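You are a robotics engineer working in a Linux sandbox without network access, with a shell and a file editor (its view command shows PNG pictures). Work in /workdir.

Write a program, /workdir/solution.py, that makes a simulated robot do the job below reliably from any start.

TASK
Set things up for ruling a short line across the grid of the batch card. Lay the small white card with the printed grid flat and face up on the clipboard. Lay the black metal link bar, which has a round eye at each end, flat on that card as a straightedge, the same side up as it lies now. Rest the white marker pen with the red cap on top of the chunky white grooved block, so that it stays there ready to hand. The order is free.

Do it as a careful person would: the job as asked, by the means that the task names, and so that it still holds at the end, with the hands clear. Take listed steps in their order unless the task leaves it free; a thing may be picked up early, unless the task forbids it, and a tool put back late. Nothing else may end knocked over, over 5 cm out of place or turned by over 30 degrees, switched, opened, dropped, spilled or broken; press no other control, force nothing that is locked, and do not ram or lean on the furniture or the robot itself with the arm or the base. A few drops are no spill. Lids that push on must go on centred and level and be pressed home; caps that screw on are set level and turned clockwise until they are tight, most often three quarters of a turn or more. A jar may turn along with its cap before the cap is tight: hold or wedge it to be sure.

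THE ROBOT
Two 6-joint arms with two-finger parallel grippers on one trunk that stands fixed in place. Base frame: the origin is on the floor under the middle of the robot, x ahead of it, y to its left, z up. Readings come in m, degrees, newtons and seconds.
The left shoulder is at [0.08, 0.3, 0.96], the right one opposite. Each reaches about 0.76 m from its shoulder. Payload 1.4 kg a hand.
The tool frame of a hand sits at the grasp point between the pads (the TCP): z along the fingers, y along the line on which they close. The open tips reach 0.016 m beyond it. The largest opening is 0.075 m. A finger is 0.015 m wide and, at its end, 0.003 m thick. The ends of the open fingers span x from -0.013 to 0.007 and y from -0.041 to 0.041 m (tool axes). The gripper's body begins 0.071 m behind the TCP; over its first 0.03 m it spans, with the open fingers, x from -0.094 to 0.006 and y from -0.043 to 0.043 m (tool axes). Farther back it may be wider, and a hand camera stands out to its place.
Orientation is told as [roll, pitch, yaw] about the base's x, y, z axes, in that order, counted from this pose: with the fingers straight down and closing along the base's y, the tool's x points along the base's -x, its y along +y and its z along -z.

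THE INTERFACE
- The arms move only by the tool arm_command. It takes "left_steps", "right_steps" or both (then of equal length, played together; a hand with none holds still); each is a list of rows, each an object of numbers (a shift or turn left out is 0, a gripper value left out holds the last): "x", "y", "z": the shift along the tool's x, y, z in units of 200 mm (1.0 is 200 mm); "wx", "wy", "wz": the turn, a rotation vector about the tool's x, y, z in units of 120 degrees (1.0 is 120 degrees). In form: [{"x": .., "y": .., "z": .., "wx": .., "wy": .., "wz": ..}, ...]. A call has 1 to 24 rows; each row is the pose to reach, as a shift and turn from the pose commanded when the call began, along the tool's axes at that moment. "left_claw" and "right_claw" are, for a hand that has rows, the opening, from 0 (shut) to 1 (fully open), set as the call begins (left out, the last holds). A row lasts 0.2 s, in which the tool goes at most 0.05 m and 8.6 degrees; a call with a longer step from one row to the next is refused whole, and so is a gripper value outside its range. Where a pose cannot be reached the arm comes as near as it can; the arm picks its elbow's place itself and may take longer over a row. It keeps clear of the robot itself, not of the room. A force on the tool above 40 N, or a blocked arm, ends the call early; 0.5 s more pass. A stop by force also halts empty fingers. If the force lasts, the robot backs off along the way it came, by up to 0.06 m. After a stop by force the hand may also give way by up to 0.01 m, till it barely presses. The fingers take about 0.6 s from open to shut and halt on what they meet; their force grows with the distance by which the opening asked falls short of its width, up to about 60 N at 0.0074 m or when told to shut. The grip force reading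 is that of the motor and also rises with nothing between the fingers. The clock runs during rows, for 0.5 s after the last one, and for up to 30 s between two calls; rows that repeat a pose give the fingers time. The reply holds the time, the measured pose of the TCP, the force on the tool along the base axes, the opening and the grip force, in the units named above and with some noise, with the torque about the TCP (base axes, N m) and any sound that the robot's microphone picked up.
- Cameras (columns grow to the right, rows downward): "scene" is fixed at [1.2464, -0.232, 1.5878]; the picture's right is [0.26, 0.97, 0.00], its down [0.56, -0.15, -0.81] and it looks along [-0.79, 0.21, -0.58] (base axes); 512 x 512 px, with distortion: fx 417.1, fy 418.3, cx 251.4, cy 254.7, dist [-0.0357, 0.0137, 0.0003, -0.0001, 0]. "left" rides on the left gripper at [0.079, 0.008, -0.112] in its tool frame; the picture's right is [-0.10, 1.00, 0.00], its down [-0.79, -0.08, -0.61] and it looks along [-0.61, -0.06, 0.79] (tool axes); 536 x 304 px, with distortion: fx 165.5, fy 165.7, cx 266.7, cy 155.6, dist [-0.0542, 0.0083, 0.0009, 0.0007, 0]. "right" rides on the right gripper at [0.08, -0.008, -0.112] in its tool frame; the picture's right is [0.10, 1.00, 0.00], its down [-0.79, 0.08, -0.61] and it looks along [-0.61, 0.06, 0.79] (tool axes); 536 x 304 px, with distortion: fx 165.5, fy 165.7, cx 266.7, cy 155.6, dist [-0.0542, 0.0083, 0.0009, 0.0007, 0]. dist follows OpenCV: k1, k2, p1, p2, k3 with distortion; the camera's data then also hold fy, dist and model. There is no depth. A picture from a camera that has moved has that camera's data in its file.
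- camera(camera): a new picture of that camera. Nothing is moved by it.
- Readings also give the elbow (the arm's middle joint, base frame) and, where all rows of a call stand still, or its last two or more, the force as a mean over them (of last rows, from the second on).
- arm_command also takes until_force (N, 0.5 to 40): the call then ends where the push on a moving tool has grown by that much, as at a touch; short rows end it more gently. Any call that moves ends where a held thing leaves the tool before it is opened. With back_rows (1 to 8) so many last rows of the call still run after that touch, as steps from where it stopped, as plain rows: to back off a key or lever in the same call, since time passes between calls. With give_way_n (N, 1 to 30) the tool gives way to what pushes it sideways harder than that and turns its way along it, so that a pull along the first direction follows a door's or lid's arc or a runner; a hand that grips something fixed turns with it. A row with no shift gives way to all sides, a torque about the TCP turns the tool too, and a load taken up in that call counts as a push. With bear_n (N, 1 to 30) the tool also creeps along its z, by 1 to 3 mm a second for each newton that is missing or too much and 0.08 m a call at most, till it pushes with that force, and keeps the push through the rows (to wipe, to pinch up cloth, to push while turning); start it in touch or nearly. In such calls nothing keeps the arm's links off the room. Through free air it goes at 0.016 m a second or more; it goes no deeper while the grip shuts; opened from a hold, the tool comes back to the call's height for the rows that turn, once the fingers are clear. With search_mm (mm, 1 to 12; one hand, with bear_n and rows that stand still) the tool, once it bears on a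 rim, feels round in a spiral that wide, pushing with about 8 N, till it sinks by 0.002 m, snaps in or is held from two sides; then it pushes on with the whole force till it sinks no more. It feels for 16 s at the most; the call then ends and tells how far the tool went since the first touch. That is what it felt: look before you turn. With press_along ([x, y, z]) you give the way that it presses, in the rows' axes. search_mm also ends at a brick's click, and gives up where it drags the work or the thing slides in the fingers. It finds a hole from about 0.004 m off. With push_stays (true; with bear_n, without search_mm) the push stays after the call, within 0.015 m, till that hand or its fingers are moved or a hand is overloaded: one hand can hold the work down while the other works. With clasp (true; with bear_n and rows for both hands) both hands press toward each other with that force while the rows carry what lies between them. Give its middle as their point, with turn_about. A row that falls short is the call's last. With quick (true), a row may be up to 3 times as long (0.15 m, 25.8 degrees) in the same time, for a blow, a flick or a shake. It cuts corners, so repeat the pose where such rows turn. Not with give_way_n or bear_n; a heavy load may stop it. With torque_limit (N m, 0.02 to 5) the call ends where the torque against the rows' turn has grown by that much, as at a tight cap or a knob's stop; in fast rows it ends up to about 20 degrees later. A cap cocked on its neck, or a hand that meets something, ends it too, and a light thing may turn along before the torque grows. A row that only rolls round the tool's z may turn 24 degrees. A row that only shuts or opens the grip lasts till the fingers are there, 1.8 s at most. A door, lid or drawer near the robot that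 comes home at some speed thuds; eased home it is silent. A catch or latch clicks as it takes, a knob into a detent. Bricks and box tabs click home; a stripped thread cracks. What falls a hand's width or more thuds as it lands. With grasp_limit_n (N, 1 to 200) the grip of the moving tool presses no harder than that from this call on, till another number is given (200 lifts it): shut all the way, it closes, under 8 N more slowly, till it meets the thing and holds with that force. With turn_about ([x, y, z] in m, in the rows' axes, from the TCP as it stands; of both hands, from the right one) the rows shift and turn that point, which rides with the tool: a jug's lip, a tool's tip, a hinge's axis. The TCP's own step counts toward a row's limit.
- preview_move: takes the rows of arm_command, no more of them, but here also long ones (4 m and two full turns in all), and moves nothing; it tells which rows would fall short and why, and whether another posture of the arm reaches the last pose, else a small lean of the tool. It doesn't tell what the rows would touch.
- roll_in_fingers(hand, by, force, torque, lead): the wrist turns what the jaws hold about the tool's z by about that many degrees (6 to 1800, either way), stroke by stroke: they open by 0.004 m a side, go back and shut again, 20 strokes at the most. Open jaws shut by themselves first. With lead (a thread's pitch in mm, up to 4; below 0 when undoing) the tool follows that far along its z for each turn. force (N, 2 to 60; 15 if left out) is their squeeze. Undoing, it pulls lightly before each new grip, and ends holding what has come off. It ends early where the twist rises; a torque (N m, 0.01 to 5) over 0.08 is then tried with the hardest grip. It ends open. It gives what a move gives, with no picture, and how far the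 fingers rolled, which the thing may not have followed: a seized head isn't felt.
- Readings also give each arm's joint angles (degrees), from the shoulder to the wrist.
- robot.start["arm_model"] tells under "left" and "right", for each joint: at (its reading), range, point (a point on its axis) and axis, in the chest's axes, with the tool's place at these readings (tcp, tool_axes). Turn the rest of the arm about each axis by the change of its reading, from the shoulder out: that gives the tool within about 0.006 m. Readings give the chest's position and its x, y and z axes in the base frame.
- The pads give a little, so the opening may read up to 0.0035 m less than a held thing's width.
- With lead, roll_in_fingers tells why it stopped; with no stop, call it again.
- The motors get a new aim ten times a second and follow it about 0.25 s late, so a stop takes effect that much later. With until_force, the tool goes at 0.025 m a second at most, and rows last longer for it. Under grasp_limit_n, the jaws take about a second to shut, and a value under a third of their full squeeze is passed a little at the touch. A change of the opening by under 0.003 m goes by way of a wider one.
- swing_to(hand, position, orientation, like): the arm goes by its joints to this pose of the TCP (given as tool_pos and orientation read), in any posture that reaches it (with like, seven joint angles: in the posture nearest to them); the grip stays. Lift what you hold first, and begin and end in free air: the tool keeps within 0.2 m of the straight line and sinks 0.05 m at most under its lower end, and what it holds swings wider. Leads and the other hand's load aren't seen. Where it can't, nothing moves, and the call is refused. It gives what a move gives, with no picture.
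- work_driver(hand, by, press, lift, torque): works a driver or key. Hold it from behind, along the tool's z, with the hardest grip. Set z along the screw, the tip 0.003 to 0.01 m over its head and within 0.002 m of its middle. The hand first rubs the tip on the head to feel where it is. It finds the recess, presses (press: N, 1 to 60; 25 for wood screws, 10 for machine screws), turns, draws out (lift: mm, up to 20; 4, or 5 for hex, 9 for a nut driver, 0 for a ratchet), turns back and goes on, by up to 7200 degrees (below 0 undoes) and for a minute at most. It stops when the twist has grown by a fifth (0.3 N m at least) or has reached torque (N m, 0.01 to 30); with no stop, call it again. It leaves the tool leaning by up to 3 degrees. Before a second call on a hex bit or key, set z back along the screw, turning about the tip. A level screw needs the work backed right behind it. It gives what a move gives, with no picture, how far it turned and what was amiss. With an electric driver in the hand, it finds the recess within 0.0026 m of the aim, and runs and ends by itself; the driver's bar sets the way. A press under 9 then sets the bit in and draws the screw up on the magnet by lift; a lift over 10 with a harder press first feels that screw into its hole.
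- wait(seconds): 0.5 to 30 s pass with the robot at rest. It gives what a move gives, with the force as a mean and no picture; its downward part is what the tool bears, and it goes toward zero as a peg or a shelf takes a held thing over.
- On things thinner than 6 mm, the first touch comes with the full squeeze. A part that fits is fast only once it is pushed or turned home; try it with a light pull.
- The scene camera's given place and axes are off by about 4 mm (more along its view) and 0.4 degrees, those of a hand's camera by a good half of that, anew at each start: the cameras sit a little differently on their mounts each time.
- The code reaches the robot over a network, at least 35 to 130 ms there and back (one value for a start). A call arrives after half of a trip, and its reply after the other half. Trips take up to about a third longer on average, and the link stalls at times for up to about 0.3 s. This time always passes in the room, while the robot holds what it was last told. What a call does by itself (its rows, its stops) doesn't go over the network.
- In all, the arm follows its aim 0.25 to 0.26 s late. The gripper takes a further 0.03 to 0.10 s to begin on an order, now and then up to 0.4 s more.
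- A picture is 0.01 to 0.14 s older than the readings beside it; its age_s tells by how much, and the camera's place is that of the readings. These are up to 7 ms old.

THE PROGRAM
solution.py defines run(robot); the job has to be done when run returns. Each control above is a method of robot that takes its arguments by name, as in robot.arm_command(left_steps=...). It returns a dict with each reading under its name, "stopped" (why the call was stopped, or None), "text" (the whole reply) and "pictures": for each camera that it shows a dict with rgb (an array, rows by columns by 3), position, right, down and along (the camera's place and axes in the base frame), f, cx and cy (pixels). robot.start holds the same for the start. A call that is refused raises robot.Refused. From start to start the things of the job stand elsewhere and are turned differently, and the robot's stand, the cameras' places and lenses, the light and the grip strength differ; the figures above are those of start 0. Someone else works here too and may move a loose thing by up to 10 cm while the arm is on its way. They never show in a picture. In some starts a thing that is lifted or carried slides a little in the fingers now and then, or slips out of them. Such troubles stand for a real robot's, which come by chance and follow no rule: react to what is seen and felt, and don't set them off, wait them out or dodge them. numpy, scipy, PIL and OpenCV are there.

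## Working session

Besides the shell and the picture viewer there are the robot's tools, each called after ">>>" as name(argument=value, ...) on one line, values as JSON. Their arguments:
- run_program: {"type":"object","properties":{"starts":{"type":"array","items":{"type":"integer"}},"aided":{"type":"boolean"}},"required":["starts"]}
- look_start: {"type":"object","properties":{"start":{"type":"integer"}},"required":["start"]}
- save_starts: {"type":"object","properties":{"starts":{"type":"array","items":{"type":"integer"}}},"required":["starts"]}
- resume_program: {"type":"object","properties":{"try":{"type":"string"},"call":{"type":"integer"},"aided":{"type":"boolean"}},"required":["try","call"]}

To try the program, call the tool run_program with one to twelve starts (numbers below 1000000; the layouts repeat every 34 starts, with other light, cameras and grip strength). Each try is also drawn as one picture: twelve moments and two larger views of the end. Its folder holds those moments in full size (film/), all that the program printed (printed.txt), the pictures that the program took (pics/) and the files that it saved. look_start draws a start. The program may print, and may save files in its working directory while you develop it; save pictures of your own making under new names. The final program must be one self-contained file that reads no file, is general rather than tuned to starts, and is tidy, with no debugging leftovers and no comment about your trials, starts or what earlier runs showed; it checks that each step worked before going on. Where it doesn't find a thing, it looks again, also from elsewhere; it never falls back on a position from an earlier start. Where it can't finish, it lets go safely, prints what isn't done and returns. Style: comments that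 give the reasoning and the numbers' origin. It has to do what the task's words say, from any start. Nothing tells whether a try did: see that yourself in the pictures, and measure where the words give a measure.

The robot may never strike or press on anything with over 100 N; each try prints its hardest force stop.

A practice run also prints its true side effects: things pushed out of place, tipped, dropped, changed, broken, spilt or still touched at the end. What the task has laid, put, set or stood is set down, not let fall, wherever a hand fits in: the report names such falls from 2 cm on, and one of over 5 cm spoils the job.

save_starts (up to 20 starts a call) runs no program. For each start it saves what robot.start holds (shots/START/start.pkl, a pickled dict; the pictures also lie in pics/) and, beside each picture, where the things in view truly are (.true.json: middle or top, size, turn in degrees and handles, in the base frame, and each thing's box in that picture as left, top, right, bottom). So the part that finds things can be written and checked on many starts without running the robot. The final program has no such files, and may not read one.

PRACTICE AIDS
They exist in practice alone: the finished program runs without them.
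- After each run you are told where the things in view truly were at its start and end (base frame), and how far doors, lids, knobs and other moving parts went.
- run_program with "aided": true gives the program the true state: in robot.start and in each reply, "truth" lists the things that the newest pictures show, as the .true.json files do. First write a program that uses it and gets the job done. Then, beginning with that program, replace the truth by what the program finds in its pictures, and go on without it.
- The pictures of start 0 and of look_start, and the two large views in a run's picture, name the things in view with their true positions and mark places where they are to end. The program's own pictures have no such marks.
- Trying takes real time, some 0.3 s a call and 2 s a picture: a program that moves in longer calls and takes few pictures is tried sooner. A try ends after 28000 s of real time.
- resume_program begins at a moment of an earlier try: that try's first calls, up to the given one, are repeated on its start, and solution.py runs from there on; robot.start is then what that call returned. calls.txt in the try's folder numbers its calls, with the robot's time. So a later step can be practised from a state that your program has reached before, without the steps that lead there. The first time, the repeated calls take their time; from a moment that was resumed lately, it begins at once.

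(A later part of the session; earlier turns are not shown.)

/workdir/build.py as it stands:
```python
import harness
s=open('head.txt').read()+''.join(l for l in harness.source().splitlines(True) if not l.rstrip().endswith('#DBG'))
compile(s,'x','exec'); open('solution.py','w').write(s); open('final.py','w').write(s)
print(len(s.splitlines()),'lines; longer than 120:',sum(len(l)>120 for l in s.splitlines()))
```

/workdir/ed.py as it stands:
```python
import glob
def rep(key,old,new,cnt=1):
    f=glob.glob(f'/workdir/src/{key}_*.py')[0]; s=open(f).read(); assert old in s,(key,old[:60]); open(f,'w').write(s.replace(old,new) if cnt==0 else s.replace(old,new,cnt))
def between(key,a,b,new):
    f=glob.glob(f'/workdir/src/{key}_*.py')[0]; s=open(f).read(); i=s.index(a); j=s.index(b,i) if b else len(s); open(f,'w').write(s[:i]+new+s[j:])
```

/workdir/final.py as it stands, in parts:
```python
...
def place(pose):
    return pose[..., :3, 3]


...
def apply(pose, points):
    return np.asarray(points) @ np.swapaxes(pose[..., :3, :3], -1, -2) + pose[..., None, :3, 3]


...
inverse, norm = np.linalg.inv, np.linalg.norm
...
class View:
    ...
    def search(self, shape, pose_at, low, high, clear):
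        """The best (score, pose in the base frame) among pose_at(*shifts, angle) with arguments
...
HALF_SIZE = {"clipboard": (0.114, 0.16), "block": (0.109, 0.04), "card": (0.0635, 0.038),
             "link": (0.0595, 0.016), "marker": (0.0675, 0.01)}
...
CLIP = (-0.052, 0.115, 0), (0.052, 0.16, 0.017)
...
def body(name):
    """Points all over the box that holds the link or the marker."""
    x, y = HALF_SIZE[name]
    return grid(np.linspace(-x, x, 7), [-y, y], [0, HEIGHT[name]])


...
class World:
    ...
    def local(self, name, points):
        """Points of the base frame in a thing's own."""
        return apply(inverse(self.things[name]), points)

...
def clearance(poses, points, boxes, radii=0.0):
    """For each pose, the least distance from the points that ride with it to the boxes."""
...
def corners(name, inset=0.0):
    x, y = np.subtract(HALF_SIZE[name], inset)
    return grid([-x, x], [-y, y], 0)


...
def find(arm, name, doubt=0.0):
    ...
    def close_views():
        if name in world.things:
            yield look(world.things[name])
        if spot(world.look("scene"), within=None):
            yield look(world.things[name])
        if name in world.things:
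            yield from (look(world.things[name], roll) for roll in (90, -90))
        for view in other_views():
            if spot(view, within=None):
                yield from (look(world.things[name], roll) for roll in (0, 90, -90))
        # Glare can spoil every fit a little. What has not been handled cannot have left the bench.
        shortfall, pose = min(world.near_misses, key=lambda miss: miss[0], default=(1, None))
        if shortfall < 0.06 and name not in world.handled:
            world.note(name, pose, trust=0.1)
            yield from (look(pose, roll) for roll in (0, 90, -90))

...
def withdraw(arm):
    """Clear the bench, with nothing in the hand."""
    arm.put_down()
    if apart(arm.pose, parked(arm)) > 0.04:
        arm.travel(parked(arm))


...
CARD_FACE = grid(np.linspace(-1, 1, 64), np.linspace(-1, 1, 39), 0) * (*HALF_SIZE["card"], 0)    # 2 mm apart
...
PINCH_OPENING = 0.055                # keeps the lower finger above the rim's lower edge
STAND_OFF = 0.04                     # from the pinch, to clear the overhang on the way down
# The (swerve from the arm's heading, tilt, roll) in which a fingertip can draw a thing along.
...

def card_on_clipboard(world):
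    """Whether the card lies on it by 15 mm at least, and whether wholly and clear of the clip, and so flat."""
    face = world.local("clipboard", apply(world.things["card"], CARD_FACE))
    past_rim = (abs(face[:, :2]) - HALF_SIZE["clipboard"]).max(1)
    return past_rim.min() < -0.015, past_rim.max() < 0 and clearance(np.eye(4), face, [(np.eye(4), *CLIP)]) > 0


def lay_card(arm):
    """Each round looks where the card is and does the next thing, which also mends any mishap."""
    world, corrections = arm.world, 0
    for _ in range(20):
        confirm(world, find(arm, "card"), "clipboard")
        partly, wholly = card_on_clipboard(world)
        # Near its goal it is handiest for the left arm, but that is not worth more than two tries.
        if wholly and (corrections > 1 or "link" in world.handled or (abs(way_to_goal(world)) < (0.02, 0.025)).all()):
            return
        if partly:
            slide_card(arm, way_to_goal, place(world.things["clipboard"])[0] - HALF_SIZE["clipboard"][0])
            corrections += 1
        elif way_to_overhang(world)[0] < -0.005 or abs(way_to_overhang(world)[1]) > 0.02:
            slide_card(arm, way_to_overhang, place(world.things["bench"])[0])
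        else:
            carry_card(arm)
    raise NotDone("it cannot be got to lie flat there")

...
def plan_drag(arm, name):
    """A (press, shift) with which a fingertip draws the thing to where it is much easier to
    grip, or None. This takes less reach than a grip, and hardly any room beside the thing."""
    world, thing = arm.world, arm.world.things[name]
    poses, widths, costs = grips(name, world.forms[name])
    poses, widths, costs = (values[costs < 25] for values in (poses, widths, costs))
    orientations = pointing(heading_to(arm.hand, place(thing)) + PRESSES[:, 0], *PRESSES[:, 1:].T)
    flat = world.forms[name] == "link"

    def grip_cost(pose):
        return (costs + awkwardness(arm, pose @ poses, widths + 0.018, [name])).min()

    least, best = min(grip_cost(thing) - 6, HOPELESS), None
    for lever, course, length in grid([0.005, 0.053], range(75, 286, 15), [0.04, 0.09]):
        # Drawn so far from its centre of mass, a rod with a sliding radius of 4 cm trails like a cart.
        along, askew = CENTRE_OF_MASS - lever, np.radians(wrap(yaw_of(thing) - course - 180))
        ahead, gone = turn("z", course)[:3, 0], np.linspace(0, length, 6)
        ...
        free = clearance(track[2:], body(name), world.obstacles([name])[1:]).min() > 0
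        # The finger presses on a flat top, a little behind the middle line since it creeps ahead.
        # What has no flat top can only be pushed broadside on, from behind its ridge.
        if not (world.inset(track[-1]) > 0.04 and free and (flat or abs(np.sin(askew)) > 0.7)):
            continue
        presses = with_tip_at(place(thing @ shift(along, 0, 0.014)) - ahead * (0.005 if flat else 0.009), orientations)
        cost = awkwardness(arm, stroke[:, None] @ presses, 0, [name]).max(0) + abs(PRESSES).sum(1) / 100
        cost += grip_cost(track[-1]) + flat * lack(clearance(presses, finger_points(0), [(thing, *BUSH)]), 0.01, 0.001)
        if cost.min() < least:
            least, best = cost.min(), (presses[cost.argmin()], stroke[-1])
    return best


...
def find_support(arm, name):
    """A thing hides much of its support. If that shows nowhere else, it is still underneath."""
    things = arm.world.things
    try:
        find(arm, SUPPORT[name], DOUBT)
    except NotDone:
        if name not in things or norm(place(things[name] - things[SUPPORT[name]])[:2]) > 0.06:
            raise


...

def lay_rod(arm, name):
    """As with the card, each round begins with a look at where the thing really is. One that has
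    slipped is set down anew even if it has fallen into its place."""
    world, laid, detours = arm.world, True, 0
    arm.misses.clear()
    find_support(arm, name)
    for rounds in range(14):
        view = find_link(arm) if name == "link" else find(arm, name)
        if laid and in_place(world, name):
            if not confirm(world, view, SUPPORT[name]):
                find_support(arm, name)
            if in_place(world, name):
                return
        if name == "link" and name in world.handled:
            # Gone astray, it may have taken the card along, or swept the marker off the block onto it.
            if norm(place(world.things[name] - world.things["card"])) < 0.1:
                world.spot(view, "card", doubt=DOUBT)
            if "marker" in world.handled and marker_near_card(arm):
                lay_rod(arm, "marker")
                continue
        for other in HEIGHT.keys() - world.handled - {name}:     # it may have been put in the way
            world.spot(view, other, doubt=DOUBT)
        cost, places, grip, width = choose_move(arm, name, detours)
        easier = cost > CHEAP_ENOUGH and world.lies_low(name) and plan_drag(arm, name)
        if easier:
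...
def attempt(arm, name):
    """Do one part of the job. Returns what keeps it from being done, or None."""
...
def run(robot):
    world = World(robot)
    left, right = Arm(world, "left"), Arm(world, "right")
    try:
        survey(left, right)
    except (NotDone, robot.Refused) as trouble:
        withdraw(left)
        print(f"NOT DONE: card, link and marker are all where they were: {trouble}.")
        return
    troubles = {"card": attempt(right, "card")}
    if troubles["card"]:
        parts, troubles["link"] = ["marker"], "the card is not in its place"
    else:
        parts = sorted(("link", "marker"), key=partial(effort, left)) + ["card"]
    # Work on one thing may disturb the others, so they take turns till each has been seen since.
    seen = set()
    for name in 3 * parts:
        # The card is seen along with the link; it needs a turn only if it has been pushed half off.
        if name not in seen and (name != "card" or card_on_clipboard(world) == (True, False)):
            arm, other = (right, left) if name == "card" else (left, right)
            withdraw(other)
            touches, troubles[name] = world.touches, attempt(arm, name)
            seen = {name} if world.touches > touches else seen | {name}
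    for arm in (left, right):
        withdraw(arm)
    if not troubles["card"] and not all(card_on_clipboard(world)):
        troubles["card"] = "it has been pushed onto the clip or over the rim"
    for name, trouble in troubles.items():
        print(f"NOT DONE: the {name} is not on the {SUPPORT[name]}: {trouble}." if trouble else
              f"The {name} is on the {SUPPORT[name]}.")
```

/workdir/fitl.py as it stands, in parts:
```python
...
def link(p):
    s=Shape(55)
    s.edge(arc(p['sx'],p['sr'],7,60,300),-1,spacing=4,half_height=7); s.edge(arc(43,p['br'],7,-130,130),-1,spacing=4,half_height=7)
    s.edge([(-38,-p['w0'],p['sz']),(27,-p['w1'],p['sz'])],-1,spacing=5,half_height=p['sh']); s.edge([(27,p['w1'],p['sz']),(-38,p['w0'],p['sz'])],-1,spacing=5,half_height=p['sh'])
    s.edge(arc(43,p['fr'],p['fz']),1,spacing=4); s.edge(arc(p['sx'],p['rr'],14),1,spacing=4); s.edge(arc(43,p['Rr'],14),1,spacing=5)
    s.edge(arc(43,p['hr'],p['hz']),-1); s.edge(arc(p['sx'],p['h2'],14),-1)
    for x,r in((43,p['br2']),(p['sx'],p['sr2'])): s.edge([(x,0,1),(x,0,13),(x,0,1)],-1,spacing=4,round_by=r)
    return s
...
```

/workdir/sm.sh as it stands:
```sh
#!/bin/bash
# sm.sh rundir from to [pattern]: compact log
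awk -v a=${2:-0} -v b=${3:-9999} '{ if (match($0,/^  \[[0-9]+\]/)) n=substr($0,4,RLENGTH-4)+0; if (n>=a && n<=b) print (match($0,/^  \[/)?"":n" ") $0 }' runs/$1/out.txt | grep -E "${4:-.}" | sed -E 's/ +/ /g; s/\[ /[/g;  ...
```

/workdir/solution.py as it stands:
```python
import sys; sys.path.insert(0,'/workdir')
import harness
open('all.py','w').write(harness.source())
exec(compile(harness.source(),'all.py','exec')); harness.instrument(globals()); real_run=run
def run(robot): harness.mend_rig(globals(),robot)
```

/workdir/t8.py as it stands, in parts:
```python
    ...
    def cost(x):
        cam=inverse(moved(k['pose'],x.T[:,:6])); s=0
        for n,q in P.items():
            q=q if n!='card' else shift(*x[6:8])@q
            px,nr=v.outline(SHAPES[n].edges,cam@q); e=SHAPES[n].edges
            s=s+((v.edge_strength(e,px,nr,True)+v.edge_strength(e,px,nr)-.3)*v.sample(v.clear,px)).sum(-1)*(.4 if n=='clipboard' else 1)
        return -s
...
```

>>> run_program(starts=[1170,1171,1172,1173], aided=true)

```text
start 1170: the program ran to its end; ended at 1455 s after 648 calls; force stops 0; side effects: none; picture: runs/062_start1170/film.png
truly, at the start (base frame, m): index card middle [0.554, -0.344, 0.901], turned 141.0 degrees; clipboard middle [0.636, -0.013, 0.91], turned 2.0 degrees; link arm middle [0.569, 0.341, 0.907], turned 95.0 degrees; marker pen middle [0.701, 0.311, 0.909], turned 172.0 degrees; white nest block middle [0.645, 0.204, 0.935], turned 0.0 degrees; black link arm bush middle [0.565, 0.384, 0.92], slid to 0.0 (shut 0.0, open 0.01); near fixture clamp middle [0.587, -0.537, 1.013], turned to 31.0 degrees (shut 0.0, open 95.0); near fixture swing stop middle [0.72, -0.413, 1.043], turned to -90.0 degrees (shut -90.0, open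 0.0); purple nutrunner bit middle [0.546, -0.85, 0.889], turned to 0.0 degrees (shut 0.0, open 360.0); red tag middle [0.493, -0.095, 0.879], turned 0.0 degrees; sensor lead middle [0.781, -0.5, 0.931]; thin grey lead middle [0.794, 0.115, 0.906]
truly, at the end (base frame, m): index card middle [0.621, 0.007, 0.906], turned 152.0 degrees; clipboard middle [0.635, -0.013, 0.91], turned 2.0 degrees; link arm middle [0.6, 0.339, 0.907], turned -180.0 degrees; marker pen middle [0.625, 0.188, 0.97], turned 180.0 degrees; white nest block middle [0.646, 0.205, 0.935], turned 0.0 degrees; black link arm bush middle [0.557, 0.339, 0.92], slid to 0.0 (shut 0.0, open 0.01); red tag middle [0.493, -0.095, 0.879], turned 0.0 degrees; near fixture clamp middle [0.587, -0.537, 1.013], turned to 31.0 degrees (shut 0.0, open 95.0); near fixture swing stop middle [0.72, -0.413, 1.043], turned to -90.0 degrees (shut -90.0, open 0.0)
truly, parts that move: black link arm bush slides from 0 (shut) to 10 (open) mm: 0 at the start, 0 to 0 on the way, 0 at the end; near fixture clamp turns from 0 (shut) to 95 (open) degrees: 31 at the start, 31 to 31 on the way, 31 at the end; near fixture swing stop turns from -90 (shut) to 0 (open) degrees: -90 at the start, -90 to -90 on the way, -90 at the end; purple nutrunner bit turns from 0 (shut) to 360 (open) degrees: 0 at the start, 0 to 0 on the way, 0 at the end

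start 1171: the program ran to its end; ended at 450 s after 230 calls; force stops 0; side effects: none; picture: runs/062_start1171/film.png
truly, at the start (base frame, m): index card middle [0.519, -0.43, 0.901], turned -30.0 degrees; clipboard middle [0.586, -0.063, 0.91], turned 2.0 degrees; link arm middle [0.527, 0.312, 0.907], turned 171.0 degrees; marker pen middle [0.519, 0.252, 0.909], turned -171.0 degrees; white nest block middle [0.595, 0.154, 0.935], turned 0.0 degrees; black link arm bush middle [0.485, 0.319, 0.92], slid to 0.0 (shut 0.0, open 0.01); near fixture clamp middle [0.537, -0.587, 1.013], turned to 31.0 degrees (shut 0.0, open 95.0); near fixture swing stop middle [0.67, -0.463, 1.043], turned to -90.0 degrees (shut -90.0, open 0.0); red tag middle [0.443, -0.145, 0.879], turned 0.0 degrees; sensor lead middle [0.731, -0.55, 0.931]; thin grey lead middle [0.744, 0.065, 0.906]; round sensor connector middle [0.685, -0.245, 0.907], turned 9.0 degrees
truly, at the end (base frame, m): index card middle [0.565, -0.041, 0.906], turned -29.0 degrees; clipboard middle [0.588, -0.064, 0.91], turned 3.0 degrees; link arm middle [0.561, -0.041, 0.914], turned 151.0 degrees; marker pen middle [0.584, 0.133, 0.968], turned 180.0 degrees; white nest block middle [0.596, 0.153, 0.935], turned 0.0 degrees; red tag middle [0.443, -0.145, 0.879], turned 0.0 degrees; near fixture clamp middle [0.537, -0.587, 1.013], turned to 31.0 degrees (shut 0.0, open 95.0); black link arm bush middle [0.524, -0.02, 0.927], slid to 0.0 (shut 0.0, open 0.01); near fixture swing stop middle [0.67, -0.463, 1.043], turned to -90.0 degrees (shut -90.0, open 0.0); round sensor connector middle [0.684, -0.248, 0.907], turned 7.0 degrees
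truly, parts that move: black link arm bush slides from 0 (shut) to 10 (open) mm: 0 at the start, 0 to 0 on the way, 0 at the end; near fixture clamp turns from 0 (shut) to 95 (open) degrees: 31 at the start, 31 to 31 on the way, 31 at the end; near fixture swing stop turns from -90 (shut) to 0 (open) degrees: -90 at the start, -90 to -90 on the way, -90 at the end

start 1172: the program ran to its end; ended at 696 s after 321 calls; force stops 0; side effects: none; picture: runs/062_start1172/film.png
truly, at the start (base frame, m): index card middle [0.518, -0.308, 0.901], turned 78.0 degrees; clipboard middle [0.586, -0.013, 0.91], turned 2.0 degrees; link arm middle [0.541, 0.374, 0.907], turned 168.0 degrees; marker pen middle [0.57, 0.3, 0.909], turned 0.0 degrees; white nest block middle [0.586, 0.219, 0.935], turned -178.0 degrees; black link arm bush middle [0.499, 0.384, 0.92], slid to 0.0 (shut 0.0, open 0.01); near fixture clamp middle [0.537, -0.537, 1.013], turned to 31.0 degrees (shut 0.0, open 95.0); red tag middle [0.443, -0.095, 0.879], turned 0.0 degrees; near fixture swing stop middle [0.67, -0.413, 1.043], turned to -90.0 degrees (shut -90.0, open 0.0); sensor lead middle [0.731, -0.5, 0.931]
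truly, at the end (base frame, m): index card middle [0.558, 0.003, 0.906], turned 149.0 degrees; clipboard middle [0.583, -0.022, 0.91], turned 2.0 degrees; link arm middle [0.552, 0.0, 0.914], turned 148.0 degrees; marker pen middle [0.578, 0.234, 0.97], turned 1.0 degrees; white nest block middle [0.587, 0.217, 0.935], turned -178.0 degrees; red tag middle [0.443, -0.095, 0.879], turned 0.0 degrees; near fixture clamp middle [0.537, -0.537, 1.013], turned to 31.0 degrees (shut 0.0, open 95.0); near fixture swing stop middle [0.67, -0.413, 1.043], turned to -90.0 degrees (shut -90.0, open 0.0); black link arm bush middle [0.515, 0.023, 0.927], slid to 0.0 (shut 0.0, open 0.01); round sensor connector middle [0.679, -0.189, 0.911], turned 8.0 degrees
truly, parts that move: black link arm bush slides from 0 (shut) to 10 (open) mm: 0 at the start, 0 to 0 on the way, 0 at the end; near fixture clamp turns from 0 (shut) to 95 (open) degrees: 31 at the start, 31 to 31 on the way, 31 at the end; near fixture swing stop turns from -90 (shut) to 0 (open) degrees: -90 at the start, -90 to -90 on the way, -90 at the end

start 1173: the program ran to its end; ended at 1769 s after 811 calls; force stops 0; side effects: none; picture: runs/062_start1173/film.png
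truly, at the start (base frame, m): index card middle [0.569, -0.389, 0.901], turned 96.0 degrees; clipboard middle [0.636, -0.013, 0.91], turned 2.0 degrees; link arm middle [0.744, 0.388, 0.907], turned 176.0 degrees; marker pen middle [0.697, 0.307, 0.909], turned 166.0 degrees; white nest block middle [0.645, 0.204, 0.935], turned 0.0 degrees; near fixture clamp middle [0.587, -0.537, 1.013], turned to 31.0 degrees (shut 0.0, open 95.0); black link arm bush middle [0.701, 0.39, 0.92], slid to 0.0 (shut 0.0, open 0.01); purple nutrunner bit middle [0.546, -0.85, 0.889], turned to 0.0 degrees (shut 0.0, open 360.0); near fixture swing stop middle [0.72, -0.413, 1.043], turned to -90.0 degrees (shut -90.0, open 0.0); red tag middle [0.493, -0.095, 0.879], turned 0.0 degrees; sensor lead middle [0.781, -0.5, 0.931]; thin grey lead middle [0.794, 0.115, 0.906]
truly, at the end (base frame, m): index card middle [0.583, -0.019, 0.906], turned 161.0 degrees; clipboard middle [0.633, -0.018, 0.91], turned 3.0 degrees; link arm middle [0.561, -0.023, 0.914], turned 166.0 degrees; marker pen middle [0.634, 0.182, 0.97], turned 180.0 degrees; white nest block middle [0.646, 0.205, 0.935], turned 0.0 degrees; red tag middle [0.493, -0.095, 0.879], turned 0.0 degrees; near fixture clamp middle [0.587, -0.537, 1.013], turned to 31.0 degrees (shut 0.0, open 95.0); black link arm bush middle [0.52, -0.012, 0.927], slid to 0.0 (shut 0.0, open 0.01); near fixture swing stop middle [0.72, -0.413, 1.043], turned to -90.0 degrees (shut -90.0, open 0.0)
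truly, parts that move: near fixture clamp turns from 0 (shut) to 95 (open) degrees: 31 at the start, 31 to 31 on the way, 31 at the end; black link arm bush slides from 0 (shut) to 10 (open) mm: 0 at the start, 0 to 0 on the way, 0 at the end; purple nutrunner bit turns from 0 (shut) to 360 (open) degrees: 0 at the start, 0 to 0 on the way, 0 at the end; near fixture swing stop turns from -90 (shut) to 0 (open) degrees: -90 at the start, -90 to -90 on the way, -90 at the end
```

```bash
cd /workdir && cp final.py solution.py; cat > st.sh <<'E'
#!/bin/bash
awk '{ if (match($0,/^  \[[0-9]+\]/)) n=substr($0,4,RLENGTH-4); print n" "$0 }' runs/$1/out.txt | grep -E "RIG|RESULT|   side|   trace|^[0-9]+ pick |lost|rod/drag n|attempt/drag n| drag n|^[0-9]+ press|NOT DONE|Trace|stopped" | sed -E 's/ +/ /g; s/link, bush //; s/^([0-9]+) side (\w+) .* t([0-9]+)/\1:\2=\3/; s/^([0-9]+) pick (\w)\w* ([0-9]+)\.?[0-9]* (.).*/\1:\2\3\4/; s/^[0-9]+ trace ([0-9.]+).*/TR\1/; s/.*lost.*/LOST/; s/^([0-9]+) .*drag n.*/\1:drag/; s/^([0-9]+) press.*/\1:press/; s/^([0-9]+) RESULT (.*)/\1=>\2;/' | tr '\n' ' '; echo
E
chmod +x st.sh; for s in 1170 1171 1172 1173; do echo == $s; ./st.sh 062_start$s; done
```

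```text
== 1170
24:press 70=>card None; 87:m3f 128 RIG marker 128=>marker None; 134:l8f 171:right=90 184:m1f 222:left=90 225:l61h 236:drag TR0.75 281:right=90 284:r2f 380:press 432:l3h 459:l0h 487:l0h 515:l0h 543:l0h 571:l0h 600:l0h 629:l764068f 630 RIG card (np.True_, np.False_) 630=>link None; 633=>card None; 647=>marker None; 
== 1171
18:press 61=>card None; 78:m0f 124 RIG marker 124=>marker None; 130:l0f 165:press 175 RIG card (np.True_, np.True_) 175=>link None; 200:m0f 223=>marker None; 229=>link None; 
== 1172
40:press 79=>card None; 96:m0f 141 RIG marker 141=>marker None; 147:l0f 185:press 199 RIG card (np.True_, np.True_) 199=>link None; 209:m0f 215:m0f 241=>marker None; 320=>link None; 
== 1173
37:press 78=>card None; 95:m0f 142 RIG marker 142=>marker None; 148:l13f 156:drag 161:l0f 216:press 236 RIG card (np.True_, np.False_) 236=>link None; 271:press 285:press 291:press 328:press 334:press 340:press 346:press 352:press 358:press 364:press 410:press 417:press 424:press 469=>card the card cannot be found; 494:m0f 518=>marker None; 527:l0f 551=>link None; 555:press 561:press 572:press 583:press 594:press 605:press 611:press 622:press 633:press 644:press 655:press 666:press 677:press 688:press 699:press 710:press 716:press 727:press 738:press 749:press 758=>card it cannot be got to lie flat there; 764=>marker None; 810=>link None; 811 NOT DONE: the card is not on the clipboard: it cannot be got to lie flat there. 
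```

```bash
cd /workdir && ./sm.sh 062_start1170 284 475 'spot|TRUE|pick|side|RESULT|RIG|press' | grep -v "pick_up" | cut -c1-130 | head -90; ./sm.sh 062_start1170 600 650 'spot|TRUE|pick|side|RESULT|RIG|press|The' | grep -v "pick_up" | cut -c1-130
```

```text
284 spot marker ok 0.69 [638 185 958] -179 err [13 -2] 1 tilt 54 z 0.97
284 pick link, bush right 2 final_places [1 -0 15] 0 48.0
287 spot link, bush right ok 0.66 [633 28 904] 146 err [-0 4] 4 tilt 90 z 0.921
302 TRUE link=[0.633, 0.039, 0.948] y155 t41
302 spot card ok 0.76 [621 4 904] 152 err [3 -3] 1
313 TRUE link=[0.609, -0.002, 0.914] y156 t0
313 spot link ok 0.76 [614 -5 904] 156 err [5 -3] 0
313 spot card NO 0.36 [595 19 904] 97 err [-22 11] -54
314 spot card NO 0.51 [727 140 937] -118 err [109 132] 91
317 spot card NO 0.55 [506 -29 900] -90 err [-111 -37] 119
318 spot card NO 0.55 [764 90 900] 93 err [146 82] -58
321 spot card NO 0.56 [503 5 900] -88 err [-114 -2] 121
325 spot card NO 0.50 [688 -126 904] -73 err [70 -134] 136
327 spot card NO 0.55 [764 88 900] 92 err [146 80] -59
330 spot card NO 0.55 [755 -196 902] 119 err [137 -204] -32
333 spot card NO 0.52 [681 89 914] -92 err [63 81] 117
336 spot card NO 0.60 [505 17 900] -88 err [-112 9] 121
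339 spot card NO 0.50 [817 400 900] 2 err [199 392] -149
342 spot card NO 0.56 [679 109 917] -111 err [61 101] 98
345 spot card NO 0.57 [508 -354 900] 90 err [-109 -362] -61
349 spot card NO 0.54 [674 43 910] -92 err [56 35] 117
350 spot card NO 0.55 [764 88 900] 93 err [146 80] -58
353 spot card NO 0.55 [691 69 904] -107 err [73 61] 102
357 spot card NO 0.57 [504 -5 900] -87 err [-113 -13] 122
359 spot card NO 0.55 [764 90 900] 93 err [146 82] -58
362 spot card NO 0.56 [687 66 904] -104 err [69 58] 105
365 spot card NO 0.57 [686 53 904] -105 err [68 45] 104
368 spot card NO 0.56 [517 219 900] 88 err [-100 211] -63
371 spot card NO 0.59 [627 -153 904] -178 err [9 -161] 31
374 spot card NO 0.58 [687 61 904] -105 err [69 53] 104
377 spot card NO 0.58 [501 97 900] -91 err [-116 89] 118
380 spot card ok 0.53 [684 44 904] -104 err [66 36] 105
380 press -20 50 85 0.134
383 spot card ok 0.53 [682 32 904] -101 err [64 24] 108
389 TRUE link=[0.592, 0.025, 0.914] y157 t0
389 spot card ok 0.59 [735 65 904] 69 err [117 57] -82
395 spot card NO 0.54 [695 79 904] -109 err [77 71] 100
396 spot card NO 0.55 [764 88 900] 93 err [146 80] -58
399 spot card NO 0.53 [694 84 904] -108 err [76 76] 101
403 spot card NO 0.52 [683 49 904] -102 err [65 41] 107
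405 spot card NO 0.56 [764 89 900] 93 err [146 81] -58
408 spot card NO 0.55 [753 -193 902] 121 err [135 -201] -30
411 spot card NO 0.54 [609 -3 904] -24 err [-9 -11] -175
414 spot card NO 0.62 [504 35 900] -89 err [-113 27] 120
417 spot card NO 0.50 [819 402 900] 1 err [201 394] -150
420 spot card NO 0.57 [737 68 904] 69 err [119 60] -82
423 spot card NO 0.60 [508 -353 900] 91 err [-109 -361] -60
426 spot card ok 0.53 [736 66 904] 71 err [118 58] -80
429 spot link ok 0.80 [596 19 904] 158 err [4 -5] 1
432 spot marker ok 0.69 [633 188 958] -178 err [8 -0] 2 tilt 54 z 0.97
432 pick link 3 handy_places [10 -0 16] 0 39.0
435 spot link ok 0.69 [596 22 904] 159 err [4 -2] 2
444 TRUE card=[0.621, 0.007, 0.906] y152 t0
444 TRUE link=[0.599, 0.337, 0.927] y-180 t3
456 TRUE link=[0.605, 0.338, 0.907] y180 t0
456 spot link ok 0.83 [606 339 900] 180 err [1 1] -0
459 spot marker ok 0.70 [634 185 958] -179 err [9 -2] 1 tilt 54 z 0.97
459 pick link 0 handy_places [9 -0 17] 0 27.0
462 spot link ok 0.85 [605 340 900] 180 err [0 2] -0
472 TRUE link=[0.601, 0.34, 0.937] y179 t2
600 spot marker ok 0.71 [633 187 958] -178 err [8 -1] 2 tilt 54 z 0.97
600 pick link 0 handy_places [9 -0 17] 0 27.0
603 spot link ok 0.85 [600 340 900] 180 err [1 2] -0
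614 TRUE link=[0.598, 0.34, 0.936] y180 t2
626 TRUE link=[0.6, 0.339, 0.907] y-180 t0
626 spot link ok 0.83 [601 339 900] 180 err [1 0] -0
629 spot marker ok 0.69 [633 186 958] -178 err [8 -1] 2 tilt 54 z 0.97
629 pick link 764068 final_places [47 -2 15] 0 51.0
630 RIG card (np.True_, np.False_)
630 RESULT link None
633 spot card ok 0.74 [623 5 904] 151 err [2 -1] -1
633 spot clipboard ok 0.64 [637 -18 900] 2 err [2 -5] -0
633 RESULT card None
637 spot block NO 0.46 [646 203 900] -2 err [0 -1] -2
638 spot block ok 0.50 [645 206 900] -0 err [-0 1] -0
641 spot block NO 0.49 [644 203 900] -2 err [-1 -1] -2
644 spot block ok 0.52 [648 204 900] -1 err [2 -0] -1
647 spot marker ok 0.72 [633 187 958] -178 err [8 -0] 2 tilt 54 z 0.97
647 spot block ok 0.63 [647 203 900] -0 err [1 -1] -0
647 RESULT marker None
648 The card is on the clipboard.
648 The marker is on the block.
648 The link is on the card.
```

```bash
cd /workdir && ./sm.sh 062_start1173 236 345 'spot|TRUE|pick|side|RESULT|RIG|press|slide_card n' | grep -v "pick_up" | cut -c1-130 | head -60;  ./sm.sh 062_start1173 552 606 'spot|TRUE|pick|side|RESULT|RIG|press|slide_card' | cut -c1-130 | head -50
```

```text
236 spot link ok 0.83 [583 19 904] 146 err [5 -3] -0
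236 spot card ok 0.59 [573 5 904] 155 err [3 -2] 1
236 RIG card (np.True_, np.False_)
236 RESULT link None
240 spot card NO 0.57 [538 89 904] 93 err [-31 81] -61
241 spot card NO 0.56 [787 231 936] 9 err [217 223] -145
244 spot card NO 0.58 [548 -54 904] 93 err [-21 -62] -61
248 spot card NO 0.54 [497 90 900] -86 err [-72 82] 120
250 spot card NO 0.56 [788 232 936] 9 err [218 224] -145
253 spot card NO 0.54 [682 54 904] -102 err [112 46] 104
256 spot card NO 0.56 [689 76 904] -107 err [119 68] 99
259 spot card NO 0.55 [508 368 900] 87 err [-61 360] -67
262 spot card NO 0.58 [674 -13 904] -92 err [104 -21] 114
265 spot card NO 0.56 [683 58 904] -104 err [113 50] 102
268 spot card NO 0.55 [690 78 904] -109 err [120 70] 97
271 spot card ok 0.61 [539 88 904] 92 err [-30 80] -62
271 spot clipboard ok 0.63 [635 -21 900] 2 err [3 -3] -1
271 press -20 55 -85 0.138
274 spot card ok 0.67 [539 84 904] 91 err [-30 76] -63
 [278] 604s attempt/slide_card n10 [541 45 918] lead [-3 -13 -13] 3 F [3 4 1] w 2 0 
280 TRUE clipboard=[0.633, -0.019, 0.91] y2 t0
280 TRUE card=[0.584, -0.014, 0.906] y154 t0
280 TRUE link=[0.592, 0.001, 0.914] y146 t0
280 TRUE marker=[0.556, -0.032, 0.918] y151 t72
280 spot card NO 0.39 [564 30 904] 160 err [-19 44] 6
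285 TRUE card=[0.584, -0.015, 0.906] y155 t0
285 TRUE link=[0.592, 0.0, 0.914] y147 t0
285 TRUE marker=[0.556, -0.033, 0.918] y152 t72
285 spot card ok 0.55 [539 91 904] 89 err [-44 106] -66
285 spot clipboard ok 0.53 [635 -20 900] 3 err [2 -1] 1
285 press -20 55 -85 0.141
288 spot card ok 0.59 [541 75 904] 94 err [-42 90] -61
291 spot card ok 0.59 [541 55 904] 94 err [-42 70] -61
291 spot clipboard ok 0.58 [635 -20 900] 3 err [2 -1] 1
291 press 0 30 -85 0.15
294 spot card NO 0.53 [676 19 904] -98 err [92 34] 107
297 TRUE card=[0.576, -0.016, 0.906] y160 t0
297 TRUE link=[0.591, 0.0, 0.914] y148 t0
297 TRUE marker=[0.55, -0.037, 0.918] y158 t72
297 spot card NO 0.58 [540 56 904] 93 err [-35 72] -67
298 spot card NO 0.56 [787 231 936] 9 err [211 247] -151
301 spot card NO 0.62 [499 75 900] -90 err [-76 91] 110
305 spot card NO 0.57 [543 57 904] 91 err [-33 73] -69
307 spot card NO 0.55 [790 234 936] 7 err [214 250] -153
310 spot card NO 0.56 [509 -139 900] -87 err [-66 -123] 113
313 spot card NO 0.58 [540 54 904] 91 err [-35 70] -69
316 spot card NO 0.57 [541 54 904] 93 err [-34 70] -67
319 spot card NO 0.58 [623 -158 904] -178 err [47 -142] 22
322 spot card NO 0.57 [679 43 904] -102 err [103 59] 98
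325 spot card NO 0.55 [688 70 904] -107 err [112 86] 93
328 spot card ok 0.58 [540 57 904] 92 err [-35 73] -68
328 spot clipboard ok 0.54 [635 -25 900] 1 err [2 -6] -1
328 press 0 30 -85 0.148
331 spot card NO 0.52 [586 56 904] 4 err [10 72] -156
334 TRUE card=[0.571, -0.017, 0.906] y163 t0
334 TRUE link=[0.59, 0.0, 0.914] y149 t0
334 TRUE marker=[0.546, -0.039, 0.918] y162 t72
334 spot card ok 0.53 [539 58 904] 90 err [-31 75] -73
334 spot clipboard ok 0.55 [636 -24 900] 3 err [3 -5] 1
334 press 0 30 -85 0.147
555 spot card ok 0.64 [583 -19 904] 163 err [1 -0] 2
555 spot clipboard ok 0.61 [636 -24 900] 3 err [3 -5] 1
555 press -20 35 85 0.127
 [556] 1254s slide_card/travel/move n20 [563 3 957] lead [-0 2 -9] 0 F [0 0 2] w 3 0 
558 spot card NO 0.55 [673 58 912] -92 err [91 77] 107
561 TRUE clipboard=[0.633, -0.019, 0.91] y3 t0
561 TRUE link=[0.569, -0.021, 0.914] y164 t0
561 spot card ok 0.59 [582 -20 904] 164 err [0 -1] 3
561 spot clipboard ok 0.60 [634 -25 900] 3 err [1 -6] 0
561 press -20 55 -85 0.127
 [562] 1269s slide_card/travel/move n16 [546 11 952] lead [1 1 -8] 1 F [2 0 2] w 2 0 
564 spot card ok 0.63 [583 -21 904] 163 err [1 -2] 2
 [565] 1274s slide_card/touch_down n7 [549 12 923] lead [-0 1 -9] 0 F [0 0 1] w 2 0 
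 [566] 1275s slide_card/touch_down n1 [550 13 921] lead [-1 0 -11] 1 F [2 1 2] w 2 0 
 [567] 1276s slide_card/touch_down n1 [550 14 920] lead [-3 -1 -16] 1 F [0 -1 2] w 2 0 
 [568] 1277s slide_card/ease_off n3 [551 14 921] lead [-0 0 -0] 0 F [4 4 0] w 2 0 
 [569] 1278s slide_card/move n5 [552 12 948] lead [-0 1 11] 1 F [-5 -4 -2] w 2 0 
572 spot card ok 0.58 [583 -19 904] 163 err [1 -0] 2
572 spot clipboard ok 0.56 [633 -24 900] 3 err [0 -5] 0
572 press -20 55 -85 0.128
 [573] 1291s slide_card/travel/move n16 [550 14 953] lead [-2 -0 -9] 0 F [-3 -3 1] w 2 0 
575 spot card ok 0.63 [583 -21 904] 163 err [1 -2] 2
 [576] 1295s slide_card/touch_down n7 [548 11 922] lead [-1 -0 -8] 0 F [-2 -1 4] w 2 0 
 [577] 1296s slide_card/touch_down n1 [550 12 920] lead [-3 -0 -11] 1 F [-5 -3 2] w 2 0 
 [578] 1297s slide_card/touch_down n1 [550 13 920] lead [-4 -1 -16] 2 F [2 3 3] w 2 0 
 [579] 1298s slide_card/ease_off n3 [551 14 921] lead [-0 -0 -0] 0 F [-2 0 -1] w 2 0 
 [580] 1300s slide_card/move n5 [551 12 948] lead [0 1 11] 1 F [1 1 -3] w 2 0 
583 spot card ok 0.57 [583 -19 904] 164 err [1 -0] 3
583 spot clipboard ok 0.60 [634 -25 900] 3 err [1 -6] 0
583 press -20 55 -85 0.128
 [584] 1312s slide_card/travel/move n16 [548 13 951] lead [-0 0 -7] 1 F [0 -1 2] w 2 0 
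586 spot card ok 0.63 [583 -21 904] 163 err [1 -2] 2
 [587] 1317s slide_card/touch_down n7 [548 11 922] lead [-0 0 -7] 0 F [3 3 1] w 2 0 
 [588] 1318s slide_card/touch_down n1 [549 13 921] lead [-1 -1 -11] 1 F [-3 -3 2] w 2 0 
 [589] 1319s slide_card/touch_down n1 [550 14 920] lead [-3 -2 -15] 2 F [1 -1 2] w 2 0 
 [590] 1320s slide_card/ease_off n3 [550 14 921] lead [-0 0 -0] 0 F [1 0 0] w 2 0 
 [591] 1322s slide_card/move n5 [549 12 949] lead [1 1 11] 1 F [1 0 -3] w 2 0 
594 TRUE link=[0.568, -0.023, 0.914] y165 t0
594 spot card ok 0.58 [583 -20 904] 163 err [1 -1] 2
594 spot clipboard ok 0.60 [634 -24 900] 4 err [1 -5] 1
594 press -20 55 -85 0.126
 [595] 1334s slide_card/travel/move n16 [549 12 951] lead [-0 1 -6] 0 F [0 0 3] w 1 0 
597 spot card ok 0.62 [583 -21 904] 162 err [1 -2] 1
 [598] 1339s slide_card/touch_down n7 [550 14 923] lead [-1 -0 -9] 0 F [0 -1 2] w 1 0 
 [599] 1339s slide_card/touch_down n1 [550 13 919] lead [-2 -0 -10] 0 F [0 0 3] w 1 0 
 [600] 1340s slide_card/touch_down n1 [551 14 919] lead [-3 -1 -15] 1 F [0 0 2] w 1 0 
 [601] 1341s slide_card/ease_off n3 [551 13 920] lead [-0 0 -0] 0 F [1 0 0] w 1 0 
 [602] 1343s slide_card/move n5 [551 13 947] lead [0 0 11] 1 F [0 -1 -3] w 1 0 
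605 spot card ok 0.59 [584 -20 904] 162 err [2 -1] 1
605 spot clipboard ok 0.59 [634 -25 900] 3 err [1 -6] 0
```

```bash
cd /workdir && python - <<'E'
from ed import *
rep('f','''        # Glare can spoil every fit a little. What has not been handled cannot have left the bench.
''','''        # Glare can spoil every fit a little. Nothing else explains the loss of a thing that can
        # neither have been knocked off the bench nor lie under the link.
''')
rep('f','''shortfall < 0.06 and name not in world.handled:''','''shortfall < 0.06 and ("link" if name == "card" else name) not in world.handled:''')
rep('f',''' or "link" in world.handled or (abs(''',''' or (abs(''')
between('f','def card_on_clipboard','def lay_card','''def card_on_clipboard(world, card, overhang=0.0):
    """Whether a card at this pose lies on it by 15 mm at least, and whether it lies there flat:
    clear of the clip, and with no corner farther than overhang past the rim."""
    face = world.local("clipboard", apply(card, CARD_FACE))
    past_rim, clip = (abs(face[:, :2]) - HALF_SIZE["clipboard"]).max(1), (np.eye(4), *CLIP)
    return past_rim.min() < -0.015, past_rim.max() < overhang and clearance(np.eye(4), face, [clip]) > 0


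def gap_to_card(world, name):
    return clearance(world.things[name], body(name), [(world.things["card"], *corners("card")[[0, -1]])])


''')
rep('f','''partly, wholly = card_on_clipboard(world)''','''partly, wholly = card_on_clipboard(world, world.things["card"])''')
rep('f','''STAND_OFF = 0.04 ''','''HARMLESS_OVERHANG = 0.02             # a corner so far past the clipboard's rim is a twentieth of the card
STAND_OFF = 0.04 ''')
rep('g','''    flat = world.forms[name] == "link"
''','''    flat, on_card = world.forms[name] == "link", name == "link" and gap_to_card(world, name) < 0.003
''')
rep('g','''        if cost.min() < least:
''','''        if on_card and not all(card_on_clipboard(world, stroke[-1] @ world.things["card"], HARMLESS_OVERHANG)):
            cost += 40                           # the card may come along
        if cost.min() < least:
''')
between('h','''    things = arm.world.things
    return clearance(things["marker"]''','def lay_rod','''    return gap_to_card(arm.world, "marker") < 0.02


''')
rep('h','''            if norm(place(world.things[name] - world.things["card"])) < 0.1:
''','''            if gap_to_card(world, name) < 0.04:
''')
between('h','''    troubles = {"card": attempt(right, "card")}''','''    for name, trouble in troubles''','''    troubles = {"card": attempt(right, "card")}
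    withdraw(right)
    if troubles["card"]:
        rods, troubles["link"] = ["marker"], "the card is not in its place"
    else:
        rods = sorted(("link", "marker"), key=partial(effort, left))
    # Work on one may disturb the other, so they take turns till each has been seen since.
    seen = set()
    for name in 3 * rods:
        if name not in seen:
            touches, troubles[name] = world.touches, attempt(left, name)
            seen = {name} if world.touches > touches else seen | {name}
    withdraw(left)
    if not troubles["card"] and not all(card_on_clipboard(world, world.things["card"], HARMLESS_OVERHANG)):
        troubles["card"] = "it has been pushed onto the clip or over the rim"
''')
E
python build.py; grep -n "card_on_clipboard" final.py; sed -n '/^def marker_near_card/,/^# ----/p' final.py; ./sm.sh 062_start1170 134 284 'spot|TRUE|pick |side|RESULT|RIG|press|trace' | cut -c1-130 | head -70
```

```text
1838 lines; longer than 120: 0
1430:def card_on_clipboard(world, card, overhang=0.0):
1447:        partly, wholly = card_on_clipboard(world, world.things["card"])
1582:        if on_card and not all(card_on_clipboard(world, stroke[-1] @ world.things["card"], HARMLESS_OVERHANG)):
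1834:    if not troubles["card"] and not all(card_on_clipboard(world, world.things["card"], HARMLESS_OVERHANG)):
def marker_near_card(arm):
    try:
        find(arm, "marker")
    except NotDone:
        return False
    return gap_to_card(arm.world, "marker") < 0.02


def lay_rod(arm, name):
    """As with the card, each round begins with a look at where the thing really is. One that has
    slipped is set down anew even if it has fallen into its place."""
    world, laid, detours = arm.world, True, 0
    arm.misses.clear()
    find_support(arm, name)
    for rounds in range(14):
        view = find_link(arm) if name == "link" else find(arm, name)
        if laid and in_place(world, name):
            if not confirm(world, view, SUPPORT[name]):
                find_support(arm, name)
            if in_place(world, name):
                return
        if name == "link" and name in world.handled:
            # Gone astray, it may have taken the card along, or swept the marker off the block onto it.
            if gap_to_card(world, name) < 0.04:
                world.spot(view, "card", doubt=DOUBT)
            if "marker" in world.handled and marker_near_card(arm):
                lay_rod(arm, "marker")
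                continue
        for other in HEIGHT.keys() - world.handled - {name}:     # it may have been put in the way
            world.spot(view, other, doubt=DOUBT)
        cost, places, grip, width = choose_move(arm, name, detours)
        easier = cost > CHEAP_ENOUGH and world.lies_low(name) and plan_drag(arm, name)
        if easier:
            drag(arm, name, *easier, insist=rounds > 1)
        elif cost > HOPELESS:
            raise NotDone("it lies where the hand cannot get at it")
        elif pick_up(arm, name, grip, width, insist=rounds > 1):
            laid = set_down(arm, name, grip, places)
            detours = detours + 1 if laid and places is handy_places else 0
    raise NotDone("it cannot be got to stay there")


# ------------------------------------------------------------------------------------------
134 spot link ok 0.88 [571 341 900] 96 err [2 0] 1
134 pick link 8 final_places [-13 1 18] 10 45.0
137 spot link ok 0.79 [568 342 900] 95 err [-0 1] 0
147 TRUE link=[0.616, 0.049, 0.939] y147 t6
147 spot card NO 0.31 [617 12 904] 108 err [4 6] -43
148 spot card NO 0.53 [544 76 904] 91 err [-68 70] -60
161 TRUE link=[0.63, 0.021, 0.921] y142 t90
161 TRUE marker=[0.593, -0.003, 0.917] y151 t18
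161 spot link, bush left ok 0.72 [639 15 904] -39 err [9 -5] 179 tilt 90 z 0.921
171 side link, bush right [[63, 66, 60], [76, 74, 69], [75, 79, 71], [79, 85, 63]] link=[0.63, 0.021, 0.921] y142 t90
171 spot card ok 0.45 [627 6 904] 153 err [13 0] 2
174 spot marker NO 0.57 [523 34 903] -30 err [-69 37] 179 tilt 18 z 0.917
175 spot marker ok 0.73 [592 -4 904] 149 err [-1 -1] -2 tilt 18 z 0.917
178 spot marker ok 0.73 [602 -11 904] 149 err [9 -8] -2 tilt 18 z 0.917
181 spot block ok 0.72 [648 204 900] 0 err [2 0] 0
184 spot marker ok 0.72 [600 -13 904] 150 err [7 -10] -1 tilt 18 z 0.917
184 pick marker 1 final_places [12 1 18] 10 42.0
187 spot marker ok 0.69 [601 -10 904] 149 err [8 -7] -2 tilt 18 z 0.917
197 TRUE card=[0.618, 0.008, 0.906] y151 t0
197 TRUE link=[0.634, 0.024, 0.921] y142 t90
197 TRUE marker=[0.615, 0.182, 1.001] y179 t55
197 spot block ok 0.57 [647 204 900] 1 err [1 0] 1
209 TRUE marker=[0.625, 0.188, 0.97] y180 t54
209 spot marker ok 0.70 [634 186 958] -178 err [9 -1] 2 tilt 54 z 0.97
209 spot block ok 0.59 [647 201 900] 1 err [1 -3] 1
212 spot link, bush right ok 0.72 [675 234 968] -141 err [41 210] 77 tilt 90 z 0.921
222 side link, bush left [[48, 32, 52], [53, 38, 53], [56, 31, 53], [54, 35, 55]] link=[0.634, 0.024, 0.921] y142 t90
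225 spot marker ok 0.71 [634 186 958] -178 err [9 -1] 2 tilt 54 z 0.97
225 pick link, bush left 61 handy_places [1 -8 18] -35 48.0
228 spot link, bush left NO 0.51 [746 199 958] -151 err [112 175] 67 tilt 90 z 0.921
229 spot link, bush left NO 0.55 [717 264 900] -175 err [83 240] 43 tilt 90 z 0.921
241 spot link, bush down NO 0.64 [603 268 900] 5 err [-30 244] -137 tilt 90 z 0.921
242 spot link, bush down NO 0.76 [634 21 904] 143 err [0 -2] 1 tilt 90 z 0.921
245 spot link, bush left NO 0.63 [636 415 900] 1 err [2 391] -141 tilt 90 z 0.921
249 spot link, bush left NO 0.54 [699 252 900] -174 err [65 228] 44 tilt 90 z 0.921
251 spot link, bush right NO 0.77 [634 20 904] 148 err [0 -3] 6 tilt 90 z 0.921
254 spot link, bush down NO 0.67 [602 42 904] 115 err [-31 18] -27 tilt 90 z 0.921
257 spot link, bush right NO 0.78 [641 18 904] 143 err [7 -5] 1 tilt 90 z 0.921
260 spot link, bush down NO 0.61 [625 41 904] 159 err [-8 17] 17 tilt 90 z 0.921
263 spot link, bush left NO 0.61 [748 413 900] -1 err [114 389] -143 tilt 90 z 0.921
266 spot link, bush right NO 0.71 [638 15 904] 143 err [4 -8] 1 tilt 90 z 0.921
269 spot link, bush right NO 0.72 [639 19 904] 139 err [5 -4] -3 tilt 90 z 0.921
271 trace 0.75 [635 21 904] 147
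281 side link, bush right [[64, 64, 62], [78, 77, 66], [76, 82, 71], [81, 89, 64]] link=[0.634, 0.024, 0.921] y142 t90
281 spot card ok 0.76 [621 3 904] 151 err [3 -4] -0
284 spot marker ok 0.69 [638 185 958] -179 err [13 -2] 1 tilt 54 z 0.97
284 pick link, bush right 2 final_places [1 -0 15] 0 48.0
```

```bash
cd /workdir && python - <<'E'
import re,glob,numpy as np
R=[]
for f in glob.glob('runs/05[4-9]*/out.txt')+glob.glob('runs/06[12]*/out.txt'):
    cam=None; picked=False
    for l in open(f):
        m=re.search(r'look (\w+)',l)
        if m: cam=m[1]
        if l.startswith('pick link'): picked=True
        m=re.search(r'spot card ok ([\d.]+) .* err \[ *(\S+) +(\S+) *\] (-?\d+)',l)
        if m and cam=='left': R.append((float(m[1]),np.hypot(float(m[2]),float(m[3])),abs(int(m[4])),picked))
R=np.array(R)
print('before pick',np.percentile(R[R[:,3]==0,1],[50,90,100]).round(1))
for a,b in((.4,.47),(.47,.5),(.5,.54),(.54,.59),(.59,.66),(.66,1)):
    m=(R[:,0]>=a)&(R[:,0]<b)&(R[:,3]>0)
    if m.any(): print(a,b,m.sum(),np.percentile(R[m,1],[50,90,100]).round(1),np.percentile(R[m,2],[50,90,100]))
E
```

```text
before pick [5.6 7.9 8.5]
0.4 0.47 4 [ 4.1 10.7 13.5] [0.5 1.7 2. ]
0.47 0.5 8 [ 5.6 18.4 20. ] [1. 5. 5.]
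0.5 0.54 9 [  5.3  32.1 132.6] [ 1.  17.6 80. ]
0.54 0.59 12 [ 6.5  8.3 11.7] [0. 1. 2.]
0.59 0.66 23 [4.3 6.5 6.9] [1.  1.8 2. ]
0.66 1 125 [ 4.9  7.8 15.4] [0. 1. 2.]
```

```bash
cd /workdir && cp final.py v/final_063.py && cp -r src v/src_bak9 && cmp solution.py final.py
```

```text
(no output)
```

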